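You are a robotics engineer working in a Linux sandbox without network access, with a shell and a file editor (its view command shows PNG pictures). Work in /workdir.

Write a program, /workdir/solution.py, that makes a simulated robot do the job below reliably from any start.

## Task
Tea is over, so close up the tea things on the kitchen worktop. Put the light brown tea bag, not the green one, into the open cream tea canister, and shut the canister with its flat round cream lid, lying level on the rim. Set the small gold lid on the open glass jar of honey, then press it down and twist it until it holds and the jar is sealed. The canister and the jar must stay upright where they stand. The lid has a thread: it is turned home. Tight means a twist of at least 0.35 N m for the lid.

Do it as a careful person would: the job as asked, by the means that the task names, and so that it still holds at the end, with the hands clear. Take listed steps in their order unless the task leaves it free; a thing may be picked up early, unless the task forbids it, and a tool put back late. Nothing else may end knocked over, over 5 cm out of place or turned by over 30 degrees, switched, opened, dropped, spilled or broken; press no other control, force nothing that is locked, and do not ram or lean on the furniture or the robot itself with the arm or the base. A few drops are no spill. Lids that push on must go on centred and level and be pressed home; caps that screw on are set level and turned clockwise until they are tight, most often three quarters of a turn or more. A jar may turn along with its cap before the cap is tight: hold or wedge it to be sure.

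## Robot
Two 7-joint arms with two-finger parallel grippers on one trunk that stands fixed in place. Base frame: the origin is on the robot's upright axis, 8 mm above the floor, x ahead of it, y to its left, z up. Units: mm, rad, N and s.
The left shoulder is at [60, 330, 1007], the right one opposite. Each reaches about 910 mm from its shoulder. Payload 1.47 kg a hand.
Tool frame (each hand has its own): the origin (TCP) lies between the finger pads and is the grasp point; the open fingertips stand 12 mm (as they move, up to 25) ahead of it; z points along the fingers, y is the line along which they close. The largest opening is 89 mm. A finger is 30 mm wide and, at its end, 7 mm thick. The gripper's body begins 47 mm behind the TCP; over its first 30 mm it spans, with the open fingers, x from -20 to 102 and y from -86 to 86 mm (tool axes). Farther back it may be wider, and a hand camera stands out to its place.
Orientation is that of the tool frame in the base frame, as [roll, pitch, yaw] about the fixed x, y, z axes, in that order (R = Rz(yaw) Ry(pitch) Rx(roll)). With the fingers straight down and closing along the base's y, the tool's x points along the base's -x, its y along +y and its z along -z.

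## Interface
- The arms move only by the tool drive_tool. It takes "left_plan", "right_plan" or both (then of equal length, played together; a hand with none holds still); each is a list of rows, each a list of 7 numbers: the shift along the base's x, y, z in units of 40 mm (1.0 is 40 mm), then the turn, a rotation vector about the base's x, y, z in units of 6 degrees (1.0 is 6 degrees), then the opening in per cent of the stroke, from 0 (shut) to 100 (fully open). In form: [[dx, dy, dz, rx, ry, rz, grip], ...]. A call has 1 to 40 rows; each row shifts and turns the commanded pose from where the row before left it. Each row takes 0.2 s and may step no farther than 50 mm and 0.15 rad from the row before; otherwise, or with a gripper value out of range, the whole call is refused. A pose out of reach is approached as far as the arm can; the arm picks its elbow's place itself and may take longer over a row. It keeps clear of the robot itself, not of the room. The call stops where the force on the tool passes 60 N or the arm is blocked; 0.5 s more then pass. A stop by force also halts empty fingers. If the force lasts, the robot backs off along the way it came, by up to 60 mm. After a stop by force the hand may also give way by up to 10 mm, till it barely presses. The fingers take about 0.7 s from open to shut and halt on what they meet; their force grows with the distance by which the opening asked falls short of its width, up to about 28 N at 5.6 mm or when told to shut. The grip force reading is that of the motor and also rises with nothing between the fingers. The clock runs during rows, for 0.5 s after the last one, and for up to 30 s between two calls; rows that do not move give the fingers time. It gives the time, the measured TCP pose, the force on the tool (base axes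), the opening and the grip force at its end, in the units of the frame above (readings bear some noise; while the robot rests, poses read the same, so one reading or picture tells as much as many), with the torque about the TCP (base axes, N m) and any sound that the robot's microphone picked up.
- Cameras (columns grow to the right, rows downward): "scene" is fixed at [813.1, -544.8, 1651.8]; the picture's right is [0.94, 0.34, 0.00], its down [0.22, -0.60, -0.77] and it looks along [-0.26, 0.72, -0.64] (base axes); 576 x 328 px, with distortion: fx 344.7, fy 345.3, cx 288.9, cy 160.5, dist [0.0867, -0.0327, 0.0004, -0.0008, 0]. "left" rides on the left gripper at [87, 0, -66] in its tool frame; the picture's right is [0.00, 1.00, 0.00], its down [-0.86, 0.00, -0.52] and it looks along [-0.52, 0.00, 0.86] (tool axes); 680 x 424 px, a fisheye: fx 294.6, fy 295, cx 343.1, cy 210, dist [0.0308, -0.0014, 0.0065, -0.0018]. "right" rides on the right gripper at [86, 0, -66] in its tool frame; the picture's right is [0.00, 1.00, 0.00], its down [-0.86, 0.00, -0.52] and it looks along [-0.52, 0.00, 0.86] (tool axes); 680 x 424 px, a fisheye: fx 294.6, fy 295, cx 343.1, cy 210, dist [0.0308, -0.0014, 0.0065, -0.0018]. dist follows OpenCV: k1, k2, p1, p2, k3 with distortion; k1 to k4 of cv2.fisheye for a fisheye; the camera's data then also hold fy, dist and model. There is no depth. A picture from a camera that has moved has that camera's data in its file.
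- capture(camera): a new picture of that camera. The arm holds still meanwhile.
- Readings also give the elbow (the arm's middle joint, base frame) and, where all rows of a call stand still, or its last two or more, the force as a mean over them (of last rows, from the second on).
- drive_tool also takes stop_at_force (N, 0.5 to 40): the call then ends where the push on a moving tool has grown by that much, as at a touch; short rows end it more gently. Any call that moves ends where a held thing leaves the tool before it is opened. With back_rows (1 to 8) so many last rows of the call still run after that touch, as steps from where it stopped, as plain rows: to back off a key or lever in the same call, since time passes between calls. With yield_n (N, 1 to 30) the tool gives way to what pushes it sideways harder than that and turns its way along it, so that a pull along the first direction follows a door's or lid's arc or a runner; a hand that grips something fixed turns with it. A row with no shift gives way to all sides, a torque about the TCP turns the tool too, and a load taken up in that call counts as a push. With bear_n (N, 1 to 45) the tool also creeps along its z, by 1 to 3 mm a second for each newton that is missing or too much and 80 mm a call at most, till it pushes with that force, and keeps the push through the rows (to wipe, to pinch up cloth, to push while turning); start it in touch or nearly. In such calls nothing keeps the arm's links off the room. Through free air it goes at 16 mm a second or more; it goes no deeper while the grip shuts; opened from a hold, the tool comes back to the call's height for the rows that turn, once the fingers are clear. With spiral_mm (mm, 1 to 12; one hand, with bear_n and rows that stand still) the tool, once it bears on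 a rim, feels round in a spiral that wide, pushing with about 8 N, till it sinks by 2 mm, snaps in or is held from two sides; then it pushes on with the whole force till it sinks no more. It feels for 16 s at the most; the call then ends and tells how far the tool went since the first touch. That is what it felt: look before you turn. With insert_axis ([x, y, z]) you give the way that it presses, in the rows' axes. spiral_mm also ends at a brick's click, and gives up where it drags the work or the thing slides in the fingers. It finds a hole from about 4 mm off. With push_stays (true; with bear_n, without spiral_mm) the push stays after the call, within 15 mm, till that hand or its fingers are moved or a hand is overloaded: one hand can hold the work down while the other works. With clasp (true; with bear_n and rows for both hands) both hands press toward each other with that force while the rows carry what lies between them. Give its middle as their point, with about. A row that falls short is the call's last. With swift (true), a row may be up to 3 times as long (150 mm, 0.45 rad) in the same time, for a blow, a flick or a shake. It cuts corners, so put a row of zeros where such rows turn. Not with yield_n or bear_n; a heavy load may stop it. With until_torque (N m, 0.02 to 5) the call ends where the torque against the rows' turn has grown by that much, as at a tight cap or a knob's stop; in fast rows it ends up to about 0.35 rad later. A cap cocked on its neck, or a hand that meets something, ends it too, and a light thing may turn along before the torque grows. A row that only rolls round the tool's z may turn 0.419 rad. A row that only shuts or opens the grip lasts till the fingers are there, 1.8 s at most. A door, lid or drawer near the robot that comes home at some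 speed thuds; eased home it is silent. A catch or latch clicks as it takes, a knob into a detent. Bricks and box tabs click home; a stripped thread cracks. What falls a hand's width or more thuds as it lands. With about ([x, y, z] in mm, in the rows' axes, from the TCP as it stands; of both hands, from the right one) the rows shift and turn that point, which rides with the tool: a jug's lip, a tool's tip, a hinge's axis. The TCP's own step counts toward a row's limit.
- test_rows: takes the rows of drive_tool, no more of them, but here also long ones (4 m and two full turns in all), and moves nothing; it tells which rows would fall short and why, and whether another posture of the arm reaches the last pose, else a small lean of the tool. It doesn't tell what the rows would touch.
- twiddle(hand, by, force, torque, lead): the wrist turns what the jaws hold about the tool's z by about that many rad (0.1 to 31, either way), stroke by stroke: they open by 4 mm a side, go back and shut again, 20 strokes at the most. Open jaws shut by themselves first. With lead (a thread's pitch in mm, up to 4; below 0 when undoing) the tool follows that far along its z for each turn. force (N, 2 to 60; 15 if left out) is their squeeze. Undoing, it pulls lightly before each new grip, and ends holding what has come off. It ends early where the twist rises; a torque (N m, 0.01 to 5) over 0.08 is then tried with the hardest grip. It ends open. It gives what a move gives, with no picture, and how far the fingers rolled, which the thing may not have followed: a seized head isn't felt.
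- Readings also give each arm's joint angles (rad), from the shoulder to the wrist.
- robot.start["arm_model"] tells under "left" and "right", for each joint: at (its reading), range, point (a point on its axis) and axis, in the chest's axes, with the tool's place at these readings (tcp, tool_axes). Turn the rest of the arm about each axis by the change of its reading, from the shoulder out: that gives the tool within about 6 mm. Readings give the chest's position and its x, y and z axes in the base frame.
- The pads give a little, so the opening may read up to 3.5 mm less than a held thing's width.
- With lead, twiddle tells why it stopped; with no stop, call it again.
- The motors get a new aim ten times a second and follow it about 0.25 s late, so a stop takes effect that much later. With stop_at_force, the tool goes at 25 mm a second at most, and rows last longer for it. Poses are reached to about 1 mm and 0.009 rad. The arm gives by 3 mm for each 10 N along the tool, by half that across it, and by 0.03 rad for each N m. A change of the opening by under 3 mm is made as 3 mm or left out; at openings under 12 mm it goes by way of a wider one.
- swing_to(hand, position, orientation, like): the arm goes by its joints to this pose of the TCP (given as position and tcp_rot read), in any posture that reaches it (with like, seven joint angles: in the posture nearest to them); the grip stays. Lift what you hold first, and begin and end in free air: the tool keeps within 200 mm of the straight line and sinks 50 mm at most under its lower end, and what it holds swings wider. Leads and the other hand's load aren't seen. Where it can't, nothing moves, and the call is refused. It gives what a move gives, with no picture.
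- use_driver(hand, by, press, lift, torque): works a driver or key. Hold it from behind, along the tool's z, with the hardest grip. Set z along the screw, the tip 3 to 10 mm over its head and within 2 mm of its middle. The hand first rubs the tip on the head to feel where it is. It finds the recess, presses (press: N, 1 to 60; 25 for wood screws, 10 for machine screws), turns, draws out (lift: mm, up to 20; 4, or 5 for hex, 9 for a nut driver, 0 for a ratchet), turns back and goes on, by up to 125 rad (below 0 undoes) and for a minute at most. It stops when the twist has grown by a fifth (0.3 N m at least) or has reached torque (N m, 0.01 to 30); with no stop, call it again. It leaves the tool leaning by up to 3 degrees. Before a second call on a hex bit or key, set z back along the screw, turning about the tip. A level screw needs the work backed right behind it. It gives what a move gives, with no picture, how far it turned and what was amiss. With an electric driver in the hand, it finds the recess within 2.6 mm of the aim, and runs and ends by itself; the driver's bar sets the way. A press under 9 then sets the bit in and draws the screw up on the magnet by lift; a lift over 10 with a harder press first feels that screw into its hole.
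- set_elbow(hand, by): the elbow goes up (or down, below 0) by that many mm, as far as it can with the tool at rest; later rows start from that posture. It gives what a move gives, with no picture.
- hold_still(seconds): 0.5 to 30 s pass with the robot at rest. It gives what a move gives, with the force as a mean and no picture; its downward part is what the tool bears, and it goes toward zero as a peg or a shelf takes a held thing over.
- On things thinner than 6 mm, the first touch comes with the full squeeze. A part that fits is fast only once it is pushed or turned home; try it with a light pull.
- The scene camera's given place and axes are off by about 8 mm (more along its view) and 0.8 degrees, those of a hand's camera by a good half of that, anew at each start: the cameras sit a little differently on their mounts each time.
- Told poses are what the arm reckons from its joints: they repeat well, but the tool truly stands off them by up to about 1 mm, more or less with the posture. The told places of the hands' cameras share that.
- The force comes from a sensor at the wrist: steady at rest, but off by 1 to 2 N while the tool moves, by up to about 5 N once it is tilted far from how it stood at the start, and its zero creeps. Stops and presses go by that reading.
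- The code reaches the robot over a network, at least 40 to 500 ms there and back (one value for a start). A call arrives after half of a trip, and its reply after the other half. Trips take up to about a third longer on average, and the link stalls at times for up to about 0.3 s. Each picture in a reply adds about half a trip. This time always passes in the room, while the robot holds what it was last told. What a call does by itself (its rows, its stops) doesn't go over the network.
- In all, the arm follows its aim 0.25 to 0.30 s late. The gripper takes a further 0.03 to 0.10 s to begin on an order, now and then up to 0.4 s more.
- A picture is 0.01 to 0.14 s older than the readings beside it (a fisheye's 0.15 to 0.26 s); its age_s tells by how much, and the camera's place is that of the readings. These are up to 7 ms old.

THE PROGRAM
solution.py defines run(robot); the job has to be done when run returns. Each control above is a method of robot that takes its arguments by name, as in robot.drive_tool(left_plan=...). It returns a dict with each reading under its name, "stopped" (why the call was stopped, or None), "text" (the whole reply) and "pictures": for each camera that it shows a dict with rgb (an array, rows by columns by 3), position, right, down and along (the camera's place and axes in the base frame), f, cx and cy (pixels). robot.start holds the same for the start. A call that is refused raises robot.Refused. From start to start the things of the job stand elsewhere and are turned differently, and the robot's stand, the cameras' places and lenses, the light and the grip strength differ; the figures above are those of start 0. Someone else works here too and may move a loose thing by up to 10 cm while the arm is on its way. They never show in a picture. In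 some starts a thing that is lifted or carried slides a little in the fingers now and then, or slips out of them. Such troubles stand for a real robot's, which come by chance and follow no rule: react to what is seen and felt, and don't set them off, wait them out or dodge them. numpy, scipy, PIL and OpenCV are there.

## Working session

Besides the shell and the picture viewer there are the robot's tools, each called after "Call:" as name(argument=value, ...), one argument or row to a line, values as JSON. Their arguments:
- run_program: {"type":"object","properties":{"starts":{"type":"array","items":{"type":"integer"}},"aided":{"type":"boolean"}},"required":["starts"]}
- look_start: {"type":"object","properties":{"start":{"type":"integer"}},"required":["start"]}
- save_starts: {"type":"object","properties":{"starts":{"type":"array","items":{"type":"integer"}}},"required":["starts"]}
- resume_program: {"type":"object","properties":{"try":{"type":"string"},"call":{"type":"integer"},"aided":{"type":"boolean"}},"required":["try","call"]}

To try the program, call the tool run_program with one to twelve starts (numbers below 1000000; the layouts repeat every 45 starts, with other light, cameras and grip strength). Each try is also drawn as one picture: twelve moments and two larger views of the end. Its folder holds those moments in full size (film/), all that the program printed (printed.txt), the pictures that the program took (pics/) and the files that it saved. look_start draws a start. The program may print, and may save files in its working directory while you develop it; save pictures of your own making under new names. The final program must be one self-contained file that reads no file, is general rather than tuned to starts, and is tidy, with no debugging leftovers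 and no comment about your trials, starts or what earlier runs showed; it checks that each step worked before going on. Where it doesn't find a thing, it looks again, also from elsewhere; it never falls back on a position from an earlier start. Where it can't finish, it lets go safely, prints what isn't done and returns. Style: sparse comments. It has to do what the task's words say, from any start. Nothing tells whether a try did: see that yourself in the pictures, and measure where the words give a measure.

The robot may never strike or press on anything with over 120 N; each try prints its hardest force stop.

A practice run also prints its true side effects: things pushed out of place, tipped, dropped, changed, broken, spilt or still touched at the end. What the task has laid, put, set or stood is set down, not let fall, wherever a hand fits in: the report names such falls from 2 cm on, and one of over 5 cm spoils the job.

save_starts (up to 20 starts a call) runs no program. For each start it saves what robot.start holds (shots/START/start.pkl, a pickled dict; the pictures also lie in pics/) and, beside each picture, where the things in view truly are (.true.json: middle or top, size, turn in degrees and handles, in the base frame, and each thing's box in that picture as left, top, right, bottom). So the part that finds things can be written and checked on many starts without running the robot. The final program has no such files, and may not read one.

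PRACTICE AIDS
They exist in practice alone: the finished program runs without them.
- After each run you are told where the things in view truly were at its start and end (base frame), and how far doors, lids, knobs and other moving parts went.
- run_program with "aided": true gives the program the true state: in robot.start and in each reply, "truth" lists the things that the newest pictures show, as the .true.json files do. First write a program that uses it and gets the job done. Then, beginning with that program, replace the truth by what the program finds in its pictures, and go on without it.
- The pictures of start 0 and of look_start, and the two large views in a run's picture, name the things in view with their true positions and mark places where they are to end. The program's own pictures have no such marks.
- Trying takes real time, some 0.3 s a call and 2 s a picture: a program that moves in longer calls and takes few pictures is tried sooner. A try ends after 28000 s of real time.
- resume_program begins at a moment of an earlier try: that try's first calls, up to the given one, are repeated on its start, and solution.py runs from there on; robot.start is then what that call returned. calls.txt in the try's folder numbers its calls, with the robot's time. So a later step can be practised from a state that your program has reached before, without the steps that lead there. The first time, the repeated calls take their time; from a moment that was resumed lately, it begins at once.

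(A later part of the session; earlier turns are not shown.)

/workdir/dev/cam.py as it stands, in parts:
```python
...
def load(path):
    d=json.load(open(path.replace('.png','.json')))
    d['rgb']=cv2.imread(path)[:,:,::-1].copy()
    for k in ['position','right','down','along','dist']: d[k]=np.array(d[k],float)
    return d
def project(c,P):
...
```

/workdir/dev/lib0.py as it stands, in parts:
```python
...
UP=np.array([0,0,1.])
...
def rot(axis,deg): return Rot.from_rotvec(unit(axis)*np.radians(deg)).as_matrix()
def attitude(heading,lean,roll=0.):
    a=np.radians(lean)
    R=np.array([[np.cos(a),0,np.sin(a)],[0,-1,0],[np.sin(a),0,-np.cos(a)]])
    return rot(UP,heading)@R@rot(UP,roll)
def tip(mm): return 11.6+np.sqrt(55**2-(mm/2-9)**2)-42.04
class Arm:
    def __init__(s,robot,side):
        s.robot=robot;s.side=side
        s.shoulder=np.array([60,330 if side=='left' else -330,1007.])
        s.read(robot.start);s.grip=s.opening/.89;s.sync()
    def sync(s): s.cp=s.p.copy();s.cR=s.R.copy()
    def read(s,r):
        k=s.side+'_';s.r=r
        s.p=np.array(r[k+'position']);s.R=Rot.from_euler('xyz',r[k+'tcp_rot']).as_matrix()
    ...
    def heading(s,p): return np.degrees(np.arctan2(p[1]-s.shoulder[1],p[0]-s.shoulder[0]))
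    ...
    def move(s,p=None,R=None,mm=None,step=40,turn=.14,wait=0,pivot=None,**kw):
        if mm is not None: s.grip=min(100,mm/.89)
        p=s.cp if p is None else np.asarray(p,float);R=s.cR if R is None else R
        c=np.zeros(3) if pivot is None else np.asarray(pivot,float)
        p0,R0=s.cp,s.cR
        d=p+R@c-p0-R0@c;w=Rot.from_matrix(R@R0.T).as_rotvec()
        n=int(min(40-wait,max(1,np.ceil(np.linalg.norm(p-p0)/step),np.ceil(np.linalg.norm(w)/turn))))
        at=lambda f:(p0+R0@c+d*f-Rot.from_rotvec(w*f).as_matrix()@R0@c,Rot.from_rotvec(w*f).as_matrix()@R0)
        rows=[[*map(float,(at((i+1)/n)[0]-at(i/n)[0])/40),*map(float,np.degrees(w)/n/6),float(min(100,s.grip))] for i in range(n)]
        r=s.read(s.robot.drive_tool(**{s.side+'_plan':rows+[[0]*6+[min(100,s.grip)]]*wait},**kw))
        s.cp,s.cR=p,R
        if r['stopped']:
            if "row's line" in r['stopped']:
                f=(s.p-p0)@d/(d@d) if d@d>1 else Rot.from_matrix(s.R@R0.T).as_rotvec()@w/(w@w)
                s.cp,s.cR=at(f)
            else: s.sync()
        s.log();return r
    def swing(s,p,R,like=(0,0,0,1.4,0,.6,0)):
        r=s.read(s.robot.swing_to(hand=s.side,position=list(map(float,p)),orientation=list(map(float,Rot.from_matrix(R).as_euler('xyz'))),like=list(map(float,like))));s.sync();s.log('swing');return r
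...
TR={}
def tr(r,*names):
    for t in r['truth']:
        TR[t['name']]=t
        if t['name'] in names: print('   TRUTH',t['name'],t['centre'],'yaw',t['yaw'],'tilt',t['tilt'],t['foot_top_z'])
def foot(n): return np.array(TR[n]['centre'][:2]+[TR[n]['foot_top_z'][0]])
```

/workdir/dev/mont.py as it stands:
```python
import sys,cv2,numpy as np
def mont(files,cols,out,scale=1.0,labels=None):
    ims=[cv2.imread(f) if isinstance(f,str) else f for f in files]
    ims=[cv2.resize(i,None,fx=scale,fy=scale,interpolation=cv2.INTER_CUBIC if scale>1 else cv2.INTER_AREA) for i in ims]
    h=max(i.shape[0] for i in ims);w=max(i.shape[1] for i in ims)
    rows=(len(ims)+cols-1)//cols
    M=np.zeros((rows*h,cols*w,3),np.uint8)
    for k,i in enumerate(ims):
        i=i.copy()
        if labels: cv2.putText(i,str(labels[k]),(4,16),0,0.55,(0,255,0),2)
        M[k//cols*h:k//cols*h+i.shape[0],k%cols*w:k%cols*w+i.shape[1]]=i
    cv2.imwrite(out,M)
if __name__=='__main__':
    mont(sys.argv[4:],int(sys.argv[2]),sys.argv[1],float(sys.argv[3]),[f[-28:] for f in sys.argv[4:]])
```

```bash
cd /workdir; cat shots/0/pics/*scene.true.json | python3 -c "
import json,sys
d=json.load(sys.stdin)
for t in (d if isinstance(d,list) else d['things']): print(t)
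"; cat dev/lst.py; cat solution.py | tail -60
```

```text
{'name': 'breakfast tea bag', 'centre': [681.0, 265.0, 910.0], 'size': [45.0, 45.0, 7.0], 'yaw': 7.0, 'tilt': 0, 'foot_top_z': [907.0, 914.0], 'box': [329, 173, 344, 186]}
{'name': 'tea canister', 'centre': [808.0, 300.0, 974.0], 'size': [96.0, 96.0, 135.0], 'yaw': 7.0, 'tilt': 0, 'foot_top_z': [907.0, 1042.0], 'box': [364, 138, 405, 194]}
{'name': 'tea canister lid', 'centre': [693.0, 418.0, 920.0], 'size': [100.0, 100.0, 26.0], 'yaw': 7.0, 'tilt': 0, 'foot_top_z': [907.0, 933.0], 'box': [336, 139, 366, 160]}
{'name': 'clover honey jar', 'centre': [734.0, -45.0, 963.0], 'size': [68.0, 68.0, 113.0], 'yaw': -123.0, 'tilt': 0, 'foot_top_z': [907.0, 1020.0], 'box': [313, 230, 345, 279]}
import pickle,json,glob
for s in range(60):
    d=pickle.load(open(f'shots/{s}/start.pkl','rb'))
    T={}
    for c in ['scene','left','right']:
        for t in json.load(open(f'shots/{s}/pics/000_{c}.true.json'))['things']: T[t['name']]=t
    print(s,' | '.join(f"{k[-9:]} {[int(x) for x in t['centre']]} {int(t['yaw'])}" + (f" {t['size']}" if s<0 else '') for k,t in sorted(T.items())), [int(x) for x in d['pictures']['scene']['position']])
    print('    ',[t['size'] for k,t in sorted(T.items())],d['left_position'],d['right_position'])
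def foot(n): return np.array(TR[n]['centre'][:2]+[TR[n]['foot_top_z'][0]])
def run(robot):
    R=Arm(robot,'right');tr(robot.start)
    h=R.heading(foot(J))-10
    r=R.swing(R.shoulder+rot(UP,h)@[500,0,190],attitude(h,45))
    see=lambda *n:tr(robot.capture(camera='right'),*n)
    see(J,G)
    pv=np.array([-13,0,tip(57)])
    def gp(c,h):
        A=attitude(h,lean);return c-A@pv,A
    hj=R.heading(foot(J))
    for lean in range(15,80,5):
        if R.slack(*gp(foot(J)+UP*125,hj+35))>8:break
    print('lean',lean)
    for k in range(3):
        cap=foot(G);h=R.heading(cap)
        def gap(h):
            v=rot(UP,h).T@(foot(J)-cap);return np.hypot(max(0,abs(v[1])-80),max(0,abs(v[0]+20)-50))-34
        h=max(h+np.arange(-30,61,10),key=lambda x:min(gap(x),10)-abs(x-h)*.01+min(0,R.slack(*gp(cap+UP*130,x))))
        R.move(*gp(cap+UP*130,h),68)
        R.move(*gp(cap+UP*25,h),step=15)
        see(J,G)
        if np.linalg.norm(foot(G)-cap)<2:break
    R.move(*gp(cap+UP*4,h),step=5)
    R.move(mm=0,wait=3)
    R.move(R.cp+UP*130,step=20)
    for k in range(3):
        jar=foot(J)+UP*113;h=R.heading(jar)
        R.move(*gp(jar+UP*14,h+30),step=20)
        see(J,G)
        if np.linalg.norm(foot(J)+UP*113-jar)<2:break
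    e=(foot(J)-foot(G)+R.p-R.cp)*[1,1,0];print('corr',e)
    R.move(R.cp+e)
    R.move(R.cp-UP*28,step=1,stop_at_force=5)
    see(J,G)
    R.move(R.cp-UP*3,step=1,wait=4)
    see(J,G)
    for k in range(8):
        c=R.cp+R.cR@pv;z=(R.p+R.R@pv)[2]
        R.move(*gp(c,h-30),pivot=pv,until_torque=.5,turn=.1)
        see(J,G)
        c=R.cp+R.cR@pv;c[2]=(R.p+R.R@pv)[2]
        R.move(c-R.cR@pv)
        R.move(mm=68)
        R.move(*gp(c,h+30),pivot=pv)
        if k==7:break
        R.move(mm=0,wait=1)
        R.move(R.cp-UP*4,step=2,wait=3)
    R.move(*gp(c+UP*25,h+15));R.move(mm=40)
    pv=np.array([-15,0,tip(40)]);see(J,G)
    R.move(*gp(foot(G)+UP*22,h+15))
    R.move(*gp(foot(G)+UP*10,h+15),step=1,stop_at_force=4)
    for dz in [6,4,4,4,4]:
        R.move(R.cp-UP*dz,step=1,wait=4)
        c=R.cp+R.cR@pv;A=rot(UP,-10)@R.cR
        r=R.move(c-A@pv,A,pivot=pv,turn=.03)
        see(J,G)
        if R.F[2]>45 or r['stopped']:break
    R.move(R.p+UP*40,step=5)
    see(J,G)
```

```bash
cd /workdir; python3 dev/mont.py /tmp/m.png 2 1.3 runs/004_start0/pics/002_left.png runs/004_start0/pics/007_left.png runs/004_start0/pics/011_left.png runs/004_start0/pics/015_left.png runs/006_start2/pics/006_left.png runs/007_start2/pics/008_left.png
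```

```text
(no output)
```

View /tmp/m.png

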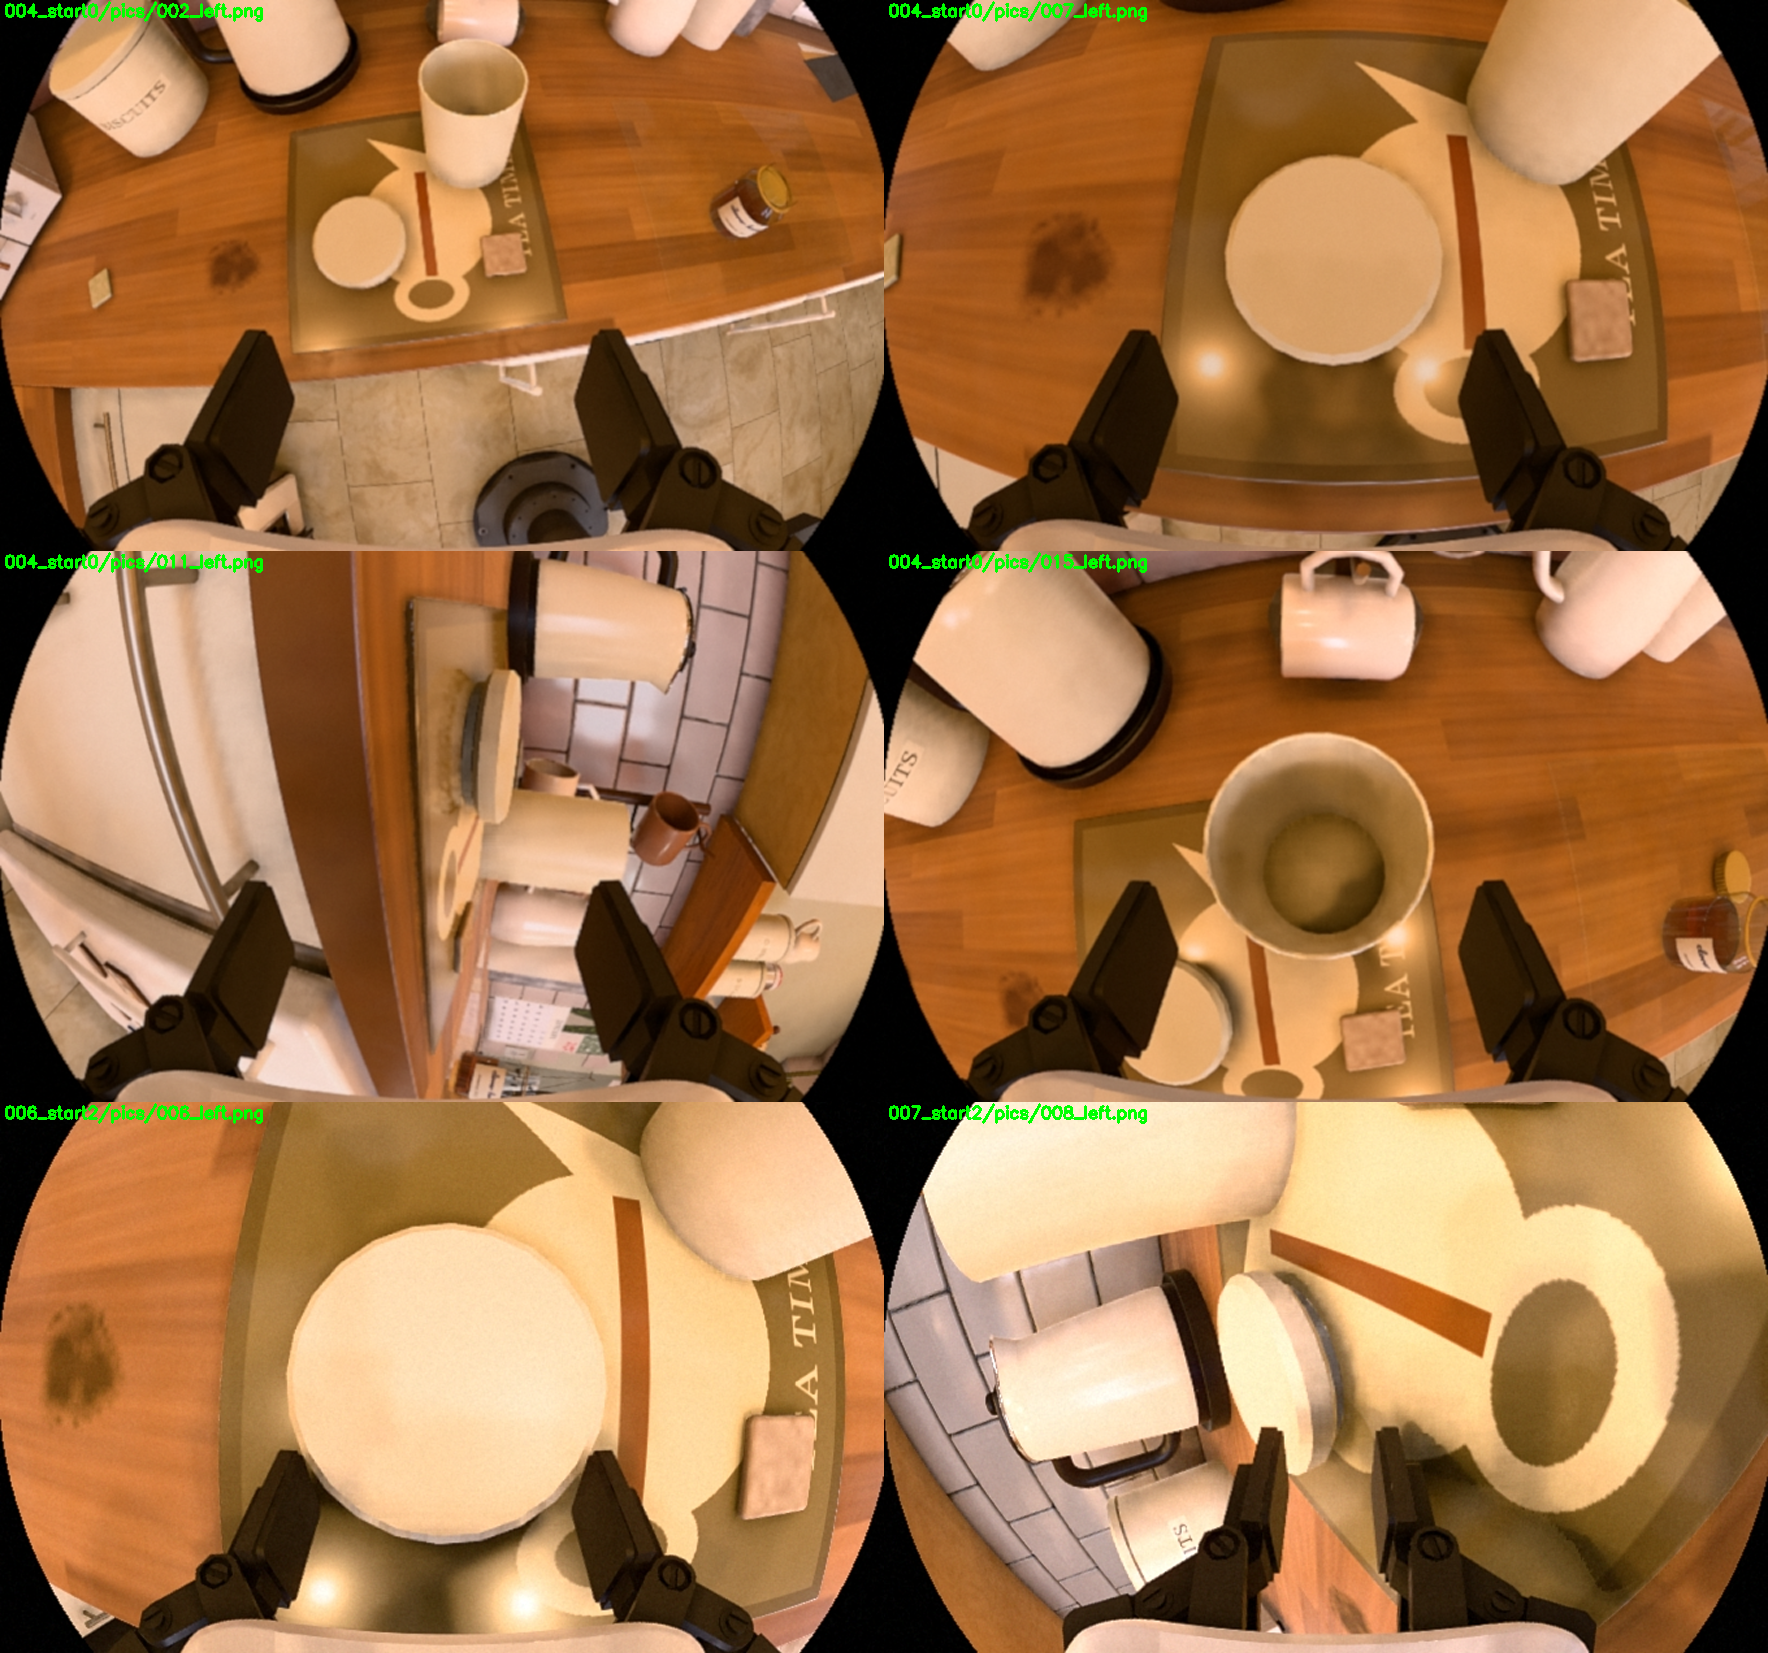

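```bash
cd /workdir; python3 -c "
import cv2,numpy as np
a=cv2.imread('runs/006_start2/pics/006_left.png')[80:350,205:480]
b=cv2.imread('runs/004_start0/pics/011_left.png')[80:220,330:410]
a=cv2.resize(a,None,fx=3.2,fy=3.2,interpolation=cv2.INTER_CUBIC);b=cv2.resize(b,None,fx=6.17,fy=6.17,interpolation=cv2.INTER_CUBIC)
cv2.imwrite('/tmp/m.png',np.hstack([a[:860],b[:860]]))
"; cat runs/007_start2/printed.txt | cut -c1-160 | head -40
```

```text
swing left t 3.3 [ 560.4  330.  1199.7] F [-0.1  0.2  0.2] T [-0.02  0.01 -0.02] op 88.8 0.1 
   TRUTH {'name': 'tea canister lid', 'centre': [692.0, 393.0, 931.0], 'size': [100.0, 100.0, 26.0], 'yaw': 3.0, 'tilt': 0, 'foot_top_z': [918.0, 944.0]}
 left t 6.5 [605.2 384.  993.5] F [-0.6 -0.6  0.5] T [0.05 0.01 0.06] op 30.0 0.0 
 left t 8.0 [604.9 384.7 957.2] F [-0.4  0.1 -0.1] T [ 0.   -0.05 -0.01] op 30.0 0.0 
   TRUTH {'name': 'tea canister lid', 'centre': [749.0, 381.0, 931.0], 'size': [100.0, 100.0, 26.0], 'yaw': 3.0, 'tilt': 0, 'foot_top_z': [918.0, 944.0]}
 left t 9.5 [662.5 373.9 993.7] F [-0.3  0.2 -0.2] T [-0.01 -0.04 -0.02] op 30.0 0.2 
 left t 11.3 [662.3 374.4 956.7] F [ 0.2 -0.4  0.3] T [0.02 0.06 0.05] op 30.0 0.0 
   TRUTH {'name': 'tea canister lid', 'centre': [749.0, 381.0, 931.0], 'size': [100.0, 100.0, 26.0], 'yaw': 3.0, 'tilt': 0, 'foot_top_z': [918.0, 944.0]}
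 left t 14.5 [662.4 374.9 950.5] F [0.  0.  0.6] T [ 0.02 -0.05  0.02] op 29.6 0.0 stopped in row 10 (left hand): the force on the tool changed by as much as wa
expected [662.20470046 374.57538421 950.00946212]
 left t 15.4 [662.3 374.6 950.6] F [0.  0.  0.4] T [-0.03 -0.02 -0.02] op 30.0 0.0 
 left t 18.6 [697.3 377.4 950.5] F [-0.4 -0.1  0.3] T [ 0.   -0.03 -0.01] op 30.0 0.2 
   TRUTH {'name': 'tea canister lid', 'centre': [754.0, 381.0, 931.0], 'size': [100.0, 100.0, 26.0], 'yaw': 3.0, 'tilt': 0, 'foot_top_z': [918.0, 944.0]}
 left t 20.7 [701.5 377.5 962.9] F [-0.5 -0.2  0. ] T [ 0.02 -0.02  0.02] op 30.0 0.0 
   TRUTH {'name': 'tea canister lid', 'centre': [767.0, 382.0, 931.0], 'size': [100.0, 100.0, 26.0], 'yaw': 3.0, 'tilt': 0, 'foot_top_z': [918.0, 944.0]}
 left t 22.4 [699.5 377.1 969.1] F [-0.2  0.1  0. ] T [ 0.   -0.01 -0.01] op 30.0 0.0 
   TRUTH {'name': 'tea canister lid', 'centre': [767.0, 382.0, 931.0], 'size': [100.0, 100.0, 26.0], 'yaw': 3.0, 'tilt': 0, 'foot_top_z': [918.0, 944.0]}
 left t 23.9 [699.7 377.2 969.3] F [-0.3  0.  -0.1] T [ 0.   -0.03 -0.01] op 19.9 0.1 
 left t 25.4 [699.7 377.2 969.3] F [-0.4  0.   0. ] T [ 0.   -0.02 -0.01] op 0.0 20.8 
   TRUTH {'name': 'tea canister lid', 'centre': [767.0, 382.0, 931.0], 'size': [100.0, 100.0, 26.0], 'yaw': 3.0, 'tilt': 0, 'foot_top_z': [918.0, 944.0]}
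 left t 27.3 [674.3 375.2 995.3] F [-0.8  0.1 -0.7] T [ 0.01 -0.11 -0.03] op 0.0 20.9 
   TRUTH {'name': 'tea canister lid', 'centre': [767.0, 382.0, 931.0], 'size': [100.0, 100.0, 26.0], 'yaw': 3.0, 'tilt': 0, 'foot_top_z': [918.0, 944.0]}
[741.54492318 380.10340187 995.15142115]
 left t 29.8 [ 674.7  375.4 1089. ] F [-0.2 -0.1 -0.2] T [ 0.01 -0.03  0.01] op 0.0 21.3 
   TRUTH {'name': 'tea canister lid', 'centre': [767.0, 382.0, 931.0], 'size': [100.0, 100.0, 26.0], 'yaw': 3.0, 'tilt': 0, 'foot_top_z': [918.0, 944.0]}
   TRUTH {'name': 'tea canister', 'centre': [799.0, 268.0, 985.0], 'size': [96.0, 96.0, 135.0], 'yaw': 3.0, 'tilt': 0, 'foot_top_z': [918.0, 1053.0]}
 left t 32.5 [ 731.4  273.6 1085.2] F [-0.4  0.2  0.1] T [ 0.01  0.02 -0.04] op 0.0 21.3 
   TRUTH {'name': 'tea canister lid', 'centre': [767.0, 382.0, 931.0], 'size': [100.0, 100.0, 26.0], 'yaw': 3.0, 'tilt': 0, 'foot_top_z': [918.0, 944.0]}
 left t 38.2 [ 731.2  273.6 1063.2] F [-0.4  0.1  0. ] T [ 0.01  0.02 -0.01] op 0.0 21.2 
expected [ 731.81241876  273.63684714 1067.        ]
   TRUTH {'name': 'tea canister lid', 'centre': [767.0, 382.0, 931.0], 'size': [100.0, 100.0, 26.0], 'yaw': 3.0, 'tilt': 0, 'foot_top_z': [918.0, 944.0]}
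 left t 39.5 [ 731.2  273.5 1064.1] F [-0.4  0.2 -0.2] T [ 0.   -0.02 -0.02] op 0.0 21.0 
 left t 40.7 [ 731.   273.5 1065.1] F [-0.4  0.1  2.3] T [ 0.   -0.02 -0.02] op 18.1 0.1 
   TRUTH {'name': 'tea canister lid', 'centre': [767.0, 382.0, 931.0], 'size': [100.0, 100.0, 26.0], 'yaw': 3.0, 'tilt': 0, 'foot_top_z': [918.0, 944.0]}
 left t 44.4 [ 706.9  275.9 1064.5] F [-0.2  0.2  2. ] T [ 0.   -0.03 -0.01] op 18.1 0.0 
   TRUTH {'name': 'tea canister', 'centre': [774.0, 270.0, 985.0], 'size': [96.0, 96.0, 135.0], 'yaw': 3.0, 'tilt': 0, 'foot_top_z': [918.0, 1053.0]}
   TRUTH {'name': 'tea canister lid', 'centre': [767.0, 382.0, 931.0], 'size': [100.0, 100.0, 26.0], 'yaw': 3.0, 'tilt': 0, 'foot_top_z': [918.0, 944.0]}
```

View /tmp/m.png

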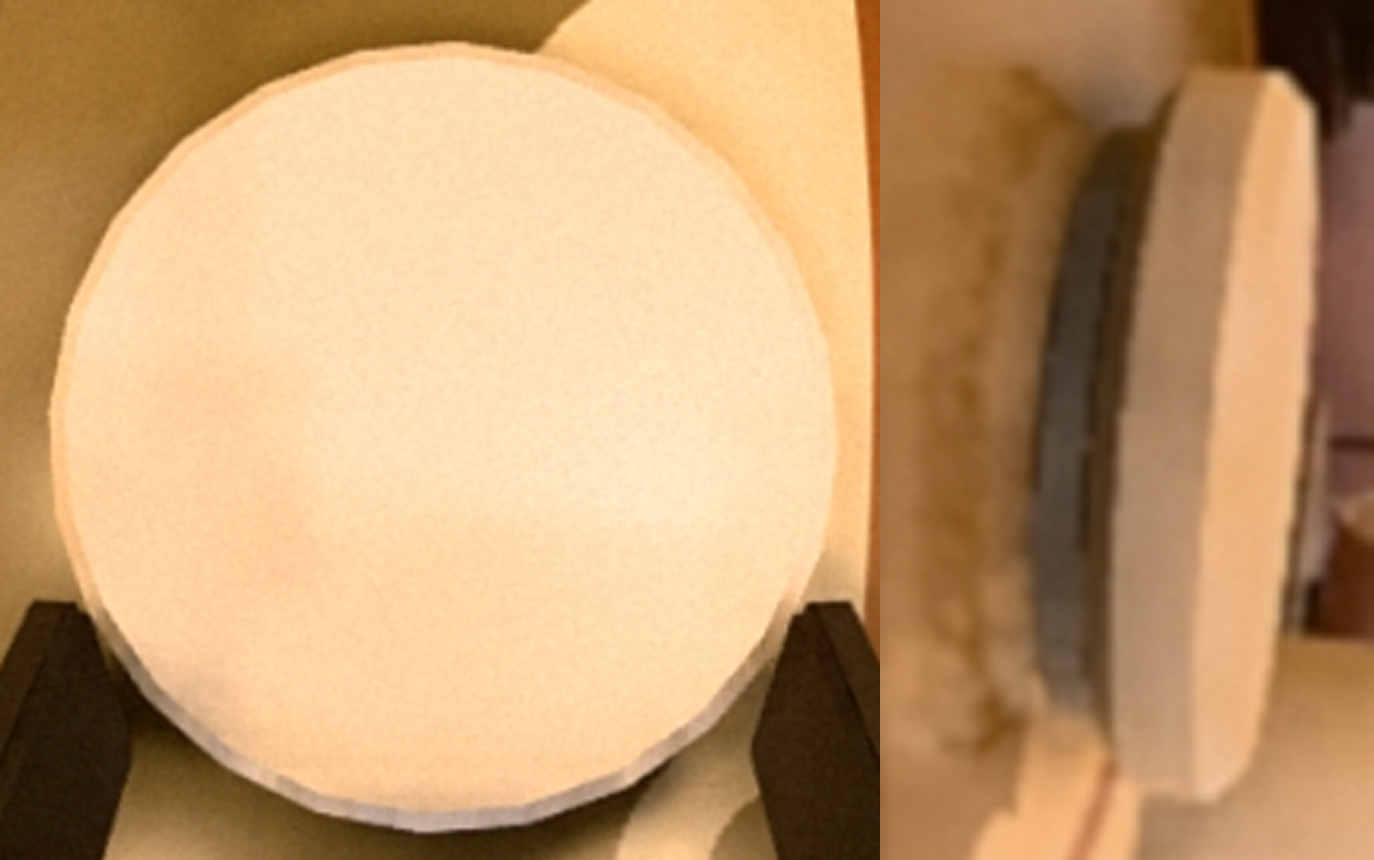

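```bash
cd /workdir; sed -i 's/        s.log();return r/        s.quiet or s.log();return r/; s/^class Arm:/class Arm:\n    quiet=False/' dev/lib0.py; cat dev/lib0.py > solution.py; cat >> solution.py <<'EOF'
def run(robot):
    L=Arm(robot,'left');tr(robot.start);Arm.quiet=True
    r=L.swing(L.shoulder+[500,0,190],attitude(0,45))
    see=lambda *n:tr(robot.capture(camera='left'),*n)
    see()
    def pose(c,h,back=0,up=0):
        A=attitude(h,35);d=rot(UP,h)[:,0]
        return c-d*(22.8+back)+UP*(19.5+up)-A@[15,0,12],A
    for n,rel in enumerate([7.5,4,0,-2,0]):
        for k in range(3):
            c=foot(N);y=TR[N]['yaw'];h=y+15*round((L.heading(c)+8-y)/15)+rel
            if n==0 or k:L.move(*pose(c,h,12,45),89)
            L.move(*pose(c,h,12,0),89,step=15)
            if n: break
            see()
            if np.linalg.norm(foot(N)-c)<2:break
            L.move(L.cp+UP*45)
        L.move(*pose(c,h,-2,0),step=4)
        L.move(mm=84,wait=4)
        see()
        print('rel',rel,'op',L.opening,L.r['left_gripper_force'],'moved',foot(N)-c,TR[N]['yaw']-y)
        if n<4:L.move(mm=89)
    if L.opening>85:
        L.move(L.cp+UP*160,step=20)
        see()
        L.move(L.cp+(foot(C)-foot(N))*[1,1,0],step=20)
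        see()
        L.move(L.cp+(foot(C)-foot(N))*[1,1,0]-UP*20,step=20)
        L.move(L.cp-UP*25,step=1,stop_at_force=3)
        see();print('held',foot(N)-foot(C),TR[N]['tilt'])
        L.move(mm=89,wait=2)
        L.move(L.cp-L.cR[:,2]*40,step=10)
        see();print('free',foot(N)-foot(C),TR[N]['tilt'])
EOF
```

```text
(no output)
```

Call:
run_program(
  starts=[0,2,4,5,6,7],
  aided=true,
)

```text
start 0: the program ran to its end; ended at 56 s after 46 calls; force stops 0; side effects: none; picture: runs/011_start0/film.png
truly, at the start (base frame, mm): breakfast tea bag middle [681.0, 265.0, 910.0], turned 7.0 degrees; tea canister middle [808.0, 300.0, 974.0], turned 7.0 degrees; tea canister lid middle [693.0, 418.0, 920.0], turned 7.0 degrees; clover honey jar middle [734.0, -45.0, 963.0], turned -123.0 degrees
truly, at the end (base frame, mm): breakfast tea bag middle [681.0, 265.0, 910.0], turned 7.0 degrees; tea canister middle [808.0, 300.0, 974.0], turned 7.0 degrees; tea canister lid middle [809.0, 300.0, 1047.0], turned -2.0 degrees; clover honey jar middle [734.0, -45.0, 963.0], turned -123.0 degrees; small glass board middle [730.0, 362.0, 904.0], turned 7.0 degrees; brown mug middle [991.0, 254.0, 1176.0], turned -63.0 degrees; white mug middle [986.0, 282.0, 986.0], turned -88.0 degrees; mug tree middle [1040.0, 264.0, 1077.0], turned 7.0 degrees; grey mug middle [1061.0, 214.0, 1076.0], turned 12.0 degrees; kettle lid middle [971.0, 537.0, 1116.0], turned to -0.0 degrees (shut 0.0, open 82.0); kettle middle [968.0, 565.0, 1015.0], turned 97.0 degrees; cutlery unit right drawer middle [781.0, 464.0, 763.0], slid to 0.0 (shut 0.0, open 417.0); kettle base middle [972.0, 534.0, 913.0], turned 97.0 degrees; white jug middle [1061.0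, 38.0, 1007.0], turned 87.0 degrees
truly, parts that move: cutlery unit right drawer slides from 0 (shut) to 417 (open) mm: 0 at the start, 0 to 0 on the way, 0 at the end; kettle lid turns from 0 (shut) to 82 (open) degrees: -0 at the start, -0 to -0 on the way, -0 at the end; cutlery unit left drawer slides from 0 (shut) to 417 (open) mm: 0 at the start, 0 to 0 on the way, 0 at the end
swing l t 3.1 [ 560.3  330.  1196.9] err [0. 0. 0.] F [-0.1 -0.1 -0.7] T [-0.01 -0.09  0.  ] op 89.0 0.0 
rel 7.5 op 87.7 17.6 moved [1. 0. 0.] 0.0
rel 4 op 87.0 17.4 moved [1. 0. 0.] 0.0
rel 0 op 87.7 18.2 moved [ 0. -1.  0.] 0.0
rel -2 op 87.0 18.1 moved [1. 0. 0.] 0.0
rel 0 op 86.7 18.0 moved [1. 0. 0.] 0.0
held [  1.   0. 127.] 0
free [  1.   0. 127.] 0

start 2: the program ran to its end; ended at 36 s after 28 calls; force stops 0; side effects: none; picture: runs/011_start2/film.png
truly, at the start (base frame, mm): breakfast tea bag middle [670.0, 242.0, 921.0], turned 3.0 degrees; tea canister middle [799.0, 268.0, 985.0], turned 3.0 degrees; tea canister lid middle [692.0, 393.0, 931.0], turned 3.0 degrees; clover honey jar middle [697.0, 23.0, 974.0], turned -70.0 degrees
truly, at the end (base frame, mm): breakfast tea bag middle [671.0, 242.0, 921.0], turned 3.0 degrees; tea canister middle [799.0, 268.0, 985.0], turned 3.0 degrees; tea canister lid middle [741.0, 401.0, 931.0], turned 0.0 degrees; clover honey jar middle [697.0, 23.0, 974.0], turned -70.0 degrees; small glass board middle [727.0, 335.0, 915.0], turned 3.0 degrees; cutlery unit right drawer middle [781.0, 463.0, 774.0], slid to 0.0 (shut 0.0, open 417.0); kettle base middle [978.0, 489.0, 924.0], turned 93.0 degrees; kettle middle [976.0, 521.0, 1026.0], turned 93.0 degrees; white mug middle [975.0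, 237.0, 997.0], turned -92.0 degrees; kettle lid middle [977.0, 493.0, 1127.0], turned to -0.0 degrees (shut 0.0, open 82.0); mug tree middle [1027.0, 215.0, 1088.0], turned 3.0 degrees; brown mug middle [978.0, 209.0, 1187.0], turned -67.0 degrees; cutlery unit left drawer middle [767.0, 757.0, 774.0], slid to 0.0 (shut 0.0, open 417.0); vineyard magnet middle [551.0, 126.0, 640.0], turned -87.0 degrees; grey mug middle [1045.0, 164.0, 1087.0], turned 8.0 degrees; mint tea bag middle [670.0, 825.0, 916.0], turned 23.0 degrees
truly, parts that move: cutlery unit right drawer slides from 0 (shut) to 417 (open) mm: 0 at the start, 0 to 0 on the way, 0 at the end; kettle lid turns from 0 (shut) to 82 (open) degrees: -0 at the start, -0 to -0 on the way, -0 at the end; cutlery unit left drawer slides from 0 (shut) to 417 (open) mm: 0 at the start, 0 to 0 on the way, 0 at the end
swing l t 3.3 [ 559.7  329.8 1197.2] err [0. 0. 0.] F [-0.4  0.1 -0.1] T [ 0.   -0.06  0.  ] op 88.8 0.1 
rel 7.5 op 84.4 0.1 moved [11.  3.  0.] 5.0
rel 4 op 84.0 0.4 moved [5. 0. 0.] 2.0
rel 0 op 83.6 0.0 moved [12.  2.  0.] -2.0
rel -2 op 83.6 0.1 moved [ 7. -1.  0.] -2.0
rel 0 op 84.0 0.1 moved [14.  4.  0.] -6.0

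start 4: the program ran to its end; ended at 51 s after 38 calls; force stops 0; side effects: none; picture: runs/011_start4/film.png
truly, at the start (base frame, mm): breakfast tea bag middle [638.0, 115.0, 909.0], turned -2.0 degrees; tea canister middle [768.0, 131.0, 973.0], turned -2.0 degrees; tea canister lid middle [673.0, 264.0, 919.0], turned -2.0 degrees; clover honey jar middle [735.0, -198.0, 962.0], turned -52.0 degrees
truly, at the end (base frame, mm): breakfast tea bag middle [638.0, 115.0, 909.0], turned -2.0 degrees; tea canister middle [769.0, 131.0, 973.0], turned -2.0 degrees; tea canister lid middle [769.0, 131.0, 1051.0], turned 8.0 degrees; clover honey jar middle [735.0, -198.0, 962.0], turned -52.0 degrees; small glass board middle [701.0, 203.0, 903.0], turned -2.0 degrees; brown mug middle [942.0, 57.0, 1175.0], turned -72.0 degrees; white mug middle [942.0, 85.0, 985.0], turned -97.0 degrees; mug tree middle [992.0, 59.0, 1076.0], turned -2.0 degrees; grey mug middle [1005.0, 6.0, 1075.0], turned 3.0 degrees; kettle lid middle [965.0, 339.0, 1115.0], turned to -0.0 degrees (shut 0.0, open 82.0); kettle middle [967.0, 367.0, 1015.0], turned 88.0 degrees; kettle base middle [965.0, 336.0, 912.0], turned 88.0 degrees; white jug middle [979.0, -167.0, 1006.0], turned 78.0 degrees; cutlery unit right drawer middle [806.0, 392.0, 763.0], slid to 0.0 (shut 0.0, open 417.0)
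truly, parts that move: kettle lid turns from 0 (shut) to 82 (open) degrees: -0 at the start, -0 to -0 on the way, -0 at the end; cutlery unit right drawer slides from 0 (shut) to 417 (open) mm: 0 at the start, 0 to 0 on the way, 0 at the end
swing l t 3.3 [ 559.9  330.3 1197.8] err [0. 0. 0.] F [-0.2  0.9  0. ] T [-0.09 -0.02 -0.09] op 88.8 0.0 
rel 7.5 op 84.0 0.7 moved [11.  1.  0.] 8.0
rel 4 op 84.8 1.1 moved [5. 1. 0.] 3.0
rel 0 op 88.0 16.7 moved [1. 0. 0.] 0.0
rel -2 op 87.2 17.1 moved [2. 0. 0.] -1.0
rel 0 op 88.3 17.0 moved [1. 0. 0.] 0.0
held [  0.   0. 129.] 3
free [  0.   0. 129.] 3

start 5: the program ran to its end; ended at 57 s after 42 calls; force stops 0; side effects: tea canister was pushed out of place; picture: runs/011_start5/film.png
truly, at the start (base frame, mm): breakfast tea bag middle [735.0, 125.0, 916.0], turned -5.0 degrees; tea canister middle [866.0, 132.0, 980.0], turned -5.0 degrees; tea canister lid middle [779.0, 271.0, 926.0], turned -5.0 degrees; clover honey jar middle [761.0, -197.0, 969.0], turned -45.0 degrees
truly, at the end (base frame, mm): breakfast tea bag middle [735.0, 125.0, 916.0], turned -5.0 degrees; tea canister middle [911.0, 32.0, 979.0], turned 35.0 degrees; tea canister lid middle [864.0, 241.0, 926.0], turned 2.0 degrees; clover honey jar middle [761.0, -197.0, 969.0], turned -45.0 degrees; small glass board middle [803.0, 208.0, 910.0], turned -5.0 degrees; white mug middle [1036.0, 76.0, 992.0], turned -100.0 degrees; brown mug middle [1035.0, 48.0, 1182.0], turned -75.0 degrees; mug tree middle [1085.0, 47.0, 1083.0], turned -5.0 degrees; grey mug middle [1095.0, -6.0, 1082.0], turned 0.0 degrees; white jug middle [1058.0, -178.0, 1013.0], turned 75.0 degrees; cutlery unit right drawer middle [878.0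, 335.0, 770.0], slid to 0.0 (shut 0.0, open 417.0); large glass board middle [757.0, -279.0, 910.0], turned -5.0 degrees; kettle base middle [1075.0, 325.0, 919.0], turned 85.0 degrees; lid middle [745.0, -298.0, 920.0], turned -5.0 degrees; kettle middle [1078.0, 357.0, 1022.0], turned 85.0 degrees; kettle lid middle [1075.0, 329.0, 1123.0], turned to -0.0 degrees (shut 0.0, open 82.0)
truly, parts that move: cutlery unit right drawer slides from 0 (shut) to 417 (open) mm: 0 at the start, 0 to 0 on the way, 0 at the end; kettle lid turns from 0 (shut) to 82 (open) degrees: -0 at the start, -0 to -0 on the way, -0 at the end; cutlery unit left drawer slides from 0 (shut) to 417 (open) mm: 0 at the start, 0 to 0 on the way, 0 at the end
swing l t 3.1 [ 559.9  330.  1197.1] err [0. 0. 0.] F [-0.3 -0.1  0.1] T [ 0.05 -0.05  0.01] op 88.8 0.1 
rel 7.5 op 84.0 0.0 moved [7. 1. 0.] 5.0
rel 4 op 85.6 18.1 moved [4. 1. 0.] 2.0
rel 0 op 88.8 15.7 moved [1. 0. 0.] 0.0
rel -2 op 87.2 17.1 moved [3. 0. 0.] 0.0
rel 0 op 88.4 15.5 moved [0. 1. 0.] 0.0
held [-47. 209.   7.] 0
free [-47. 209.   7.] 0

start 6: the program ran to its end; ended at 45 s after 38 calls; force stops 0; side effects: none; picture: runs/011_start6/film.png
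truly, at the start (base frame, mm): breakfast tea bag middle [644.0, 131.0, 928.0], turned 4.0 degrees; tea canister middle [772.0, 160.0, 992.0], turned 4.0 degrees; tea canister lid middle [663.0, 283.0, 937.0], turned 4.0 degrees; clover honey jar middle [660.0, -177.0, 981.0], turned -32.0 degrees
truly, at the end (base frame, mm): breakfast tea bag middle [644.0, 131.0, 928.0], turned 4.0 degrees; tea canister middle [773.0, 160.0, 992.0], turned 4.0 degrees; tea canister lid middle [773.0, 160.0, 1071.0], turned 8.0 degrees; clover honey jar middle [660.0, -177.0, 981.0], turned -32.0 degrees; small glass board middle [698.0, 225.0, 922.0], turned 4.0 degrees; brown mug middle [953.0, 105.0, 1194.0], turned -66.0 degrees; white mug middle [949.0, 133.0, 1004.0], turned -91.0 degrees; mug tree middle [1002.0, 112.0, 1094.0], turned 4.0 degrees; grey mug middle [1021.0, 62.0, 1094.0], turned 9.0 degrees; kettle lid middle [946.0, 389.0, 1134.0], turned to -0.0 degrees (shut 0.0, open 82.0); kettle middle [944.0, 417.0, 1033.0], turned 94.0 degrees; kettle base middle [947.0, 385.0, 931.0], turned 94.0 degrees; cutlery unit right drawer middle [748.0, 389.0, 781.0], slid to 0.0 (shut 0.0, open 417.0); white jug middle [1013.0, -113.0, 1024.0], turned 84.0 degrees
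truly, parts that move: kettle lid turns from 0 (shut) to 82 (open) degrees: -0 at the start, -0 to -0 on the way, -0 at the end; cutlery unit right drawer slides from 0 (shut) to 417 (open) mm: 0 at the start, 0 to 0 on the way, 0 at the end; cutlery unit left drawer slides from 0 (shut) to 417 (open) mm: 0 at the start, 0 to 0 on the way, 0 at the end
swing l t 3.1 [ 559.8  330.2 1197.4] err [0. 0. 0.] F [ 0.1 -0.7  1.6] T [0.07 0.19 0.05] op 88.8 0.0 
rel 7.5 op 84.0 1.0 moved [7. 1. 0.] 4.0
rel 4 op 88.0 18.1 moved [1. 0. 0.] 1.0
rel 0 op 88.8 17.1 moved [0. 0. 0.] -1.0
rel -2 op 88.4 15.6 moved [ 1. -1.  0.] 1.0
rel 0 op 88.4 17.3 moved [1. 0. 0.] -1.0
held [  0.   0. 134.] 1
free [  0.   0. 134.] 1

start 7: the program ran to its end; ended at 32 s after 28 calls; force stops 0; side effects: tea canister lid is still touched; picture: runs/011_start7/film.png
truly, at the start (base frame, mm): breakfast tea bag middle [676.0, 275.0, 925.0], turned 4.0 degrees; tea canister middle [804.0, 304.0, 989.0], turned 4.0 degrees; tea canister lid middle [695.0, 427.0, 934.0], turned 4.0 degrees; clover honey jar middle [677.0, 48.0, 978.0], turned -59.0 degrees
truly, at the end (base frame, mm): breakfast tea bag middle [676.0, 275.0, 925.0], turned 4.0 degrees; tea canister middle [804.0, 304.0, 989.0], turned 4.0 degrees; tea canister lid middle [727.0, 444.0, 934.0], turned 3.0 degrees; clover honey jar middle [677.0, 48.0, 978.0], turned -59.0 degrees; small glass board middle [729.0, 369.0, 919.0], turned 4.0 degrees; cutlery unit right drawer middle [784.0, 477.0, 778.0], slid to 0.0 (shut 0.0, open 417.0); kettle base middle [979.0, 529.0, 928.0], turned 94.0 degrees; kettle middle [976.0, 560.0, 1030.0], turned 94.0 degrees; white mug middle [981.0, 277.0, 1001.0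], turned -91.0 degrees; kettle lid middle [978.0, 532.0, 1131.0], turned to -0.0 degrees (shut 0.0, open 82.0); cutlery unit left drawer middle [764.0, 771.0, 778.0], slid to 0.0 (shut 0.0, open 417.0); mug tree middle [1034.0, 256.0, 1091.0], turned 4.0 degrees; mint tea bag middle [666.0, 837.0, 920.0], turned 24.0 degrees; brown mug middle [984.0, 249.0, 1191.0], turned -66.0 degrees; vineyard magnet middle [560.0, 135.0, 643.0], turned -86.0 degrees; biscuits canister middle [951.0, 777.0, 996.0], turned -66.0 degrees
truly, parts that move: cutlery unit right drawer slides from 0 (shut) to 417 (open) mm: 0 at the start, 0 to 0 on the way, 0 at the end; kettle lid turns from 0 (shut) to 82 (open) degrees: -0 at the start, -0 to -0 on the way, -0 at the end; cutlery unit left drawer slides from 0 (shut) to 417 (open) mm: 0 at the start, 0 to 0 on the way, 0 at the end
swing l t 3.2 [ 560.1  330.  1196.9] err [0. 0. 0.] F [ 0.1 -0.1  0. ] T [-0.02  0.05  0.04] op 88.9 0.1 
rel 7.5 op 84.3 0.0 moved [9. 6. 0.] 4.0
rel 4 op 84.0 0.6 moved [4. 3. 0.] 1.0
rel 0 op 84.3 1.0 moved [4. 3. 0.] -2.0
rel -2 op 83.6 0.1 moved [10.  3.  0.] -2.0
rel 0 op 84.0 0.1 moved [5. 2. 0.] -2.0
```

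```bash
cd /workdir; cat > /tmp/t.py <<'EOF'
import sys;sys.path.insert(0,'dev')
from cam import *
from lib0 import rot,UP
ims=[]
for f in ['runs/004_start0/pics/002_left.png','runs/004_start0/pics/007_left.png']:
  c=load(f)
  for z in [907,902]:
    R=rot(UP,7);g=np.stack(np.meshgrid(np.arange(-100,-200,-.25),np.arange(160,-40,-.25),indexing='ij'),-1)
    P=np.array([730,362,z])+g@R[:,:2].T
    uv=project(c,P).astype(np.float32)
    im=cv2.remap(c['rgb'][:,:,::-1].copy(),uv[...,0],uv[...,1],cv2.INTER_CUBIC)
    for k in range(0,400,40): cv2.line(im,(380,k),(400,k),(0,255,0));cv2.putText(im,str(100+k//4),(404,k+4),0,.4,(0,255,0))
    ims.append(im)
cv2.imwrite('/tmp/m.png',np.vstack([np.hstack(ims[:2]),np.hstack(ims[2:])]))
EOF
python3 /tmp/t.py
```

```text
(no output)
```

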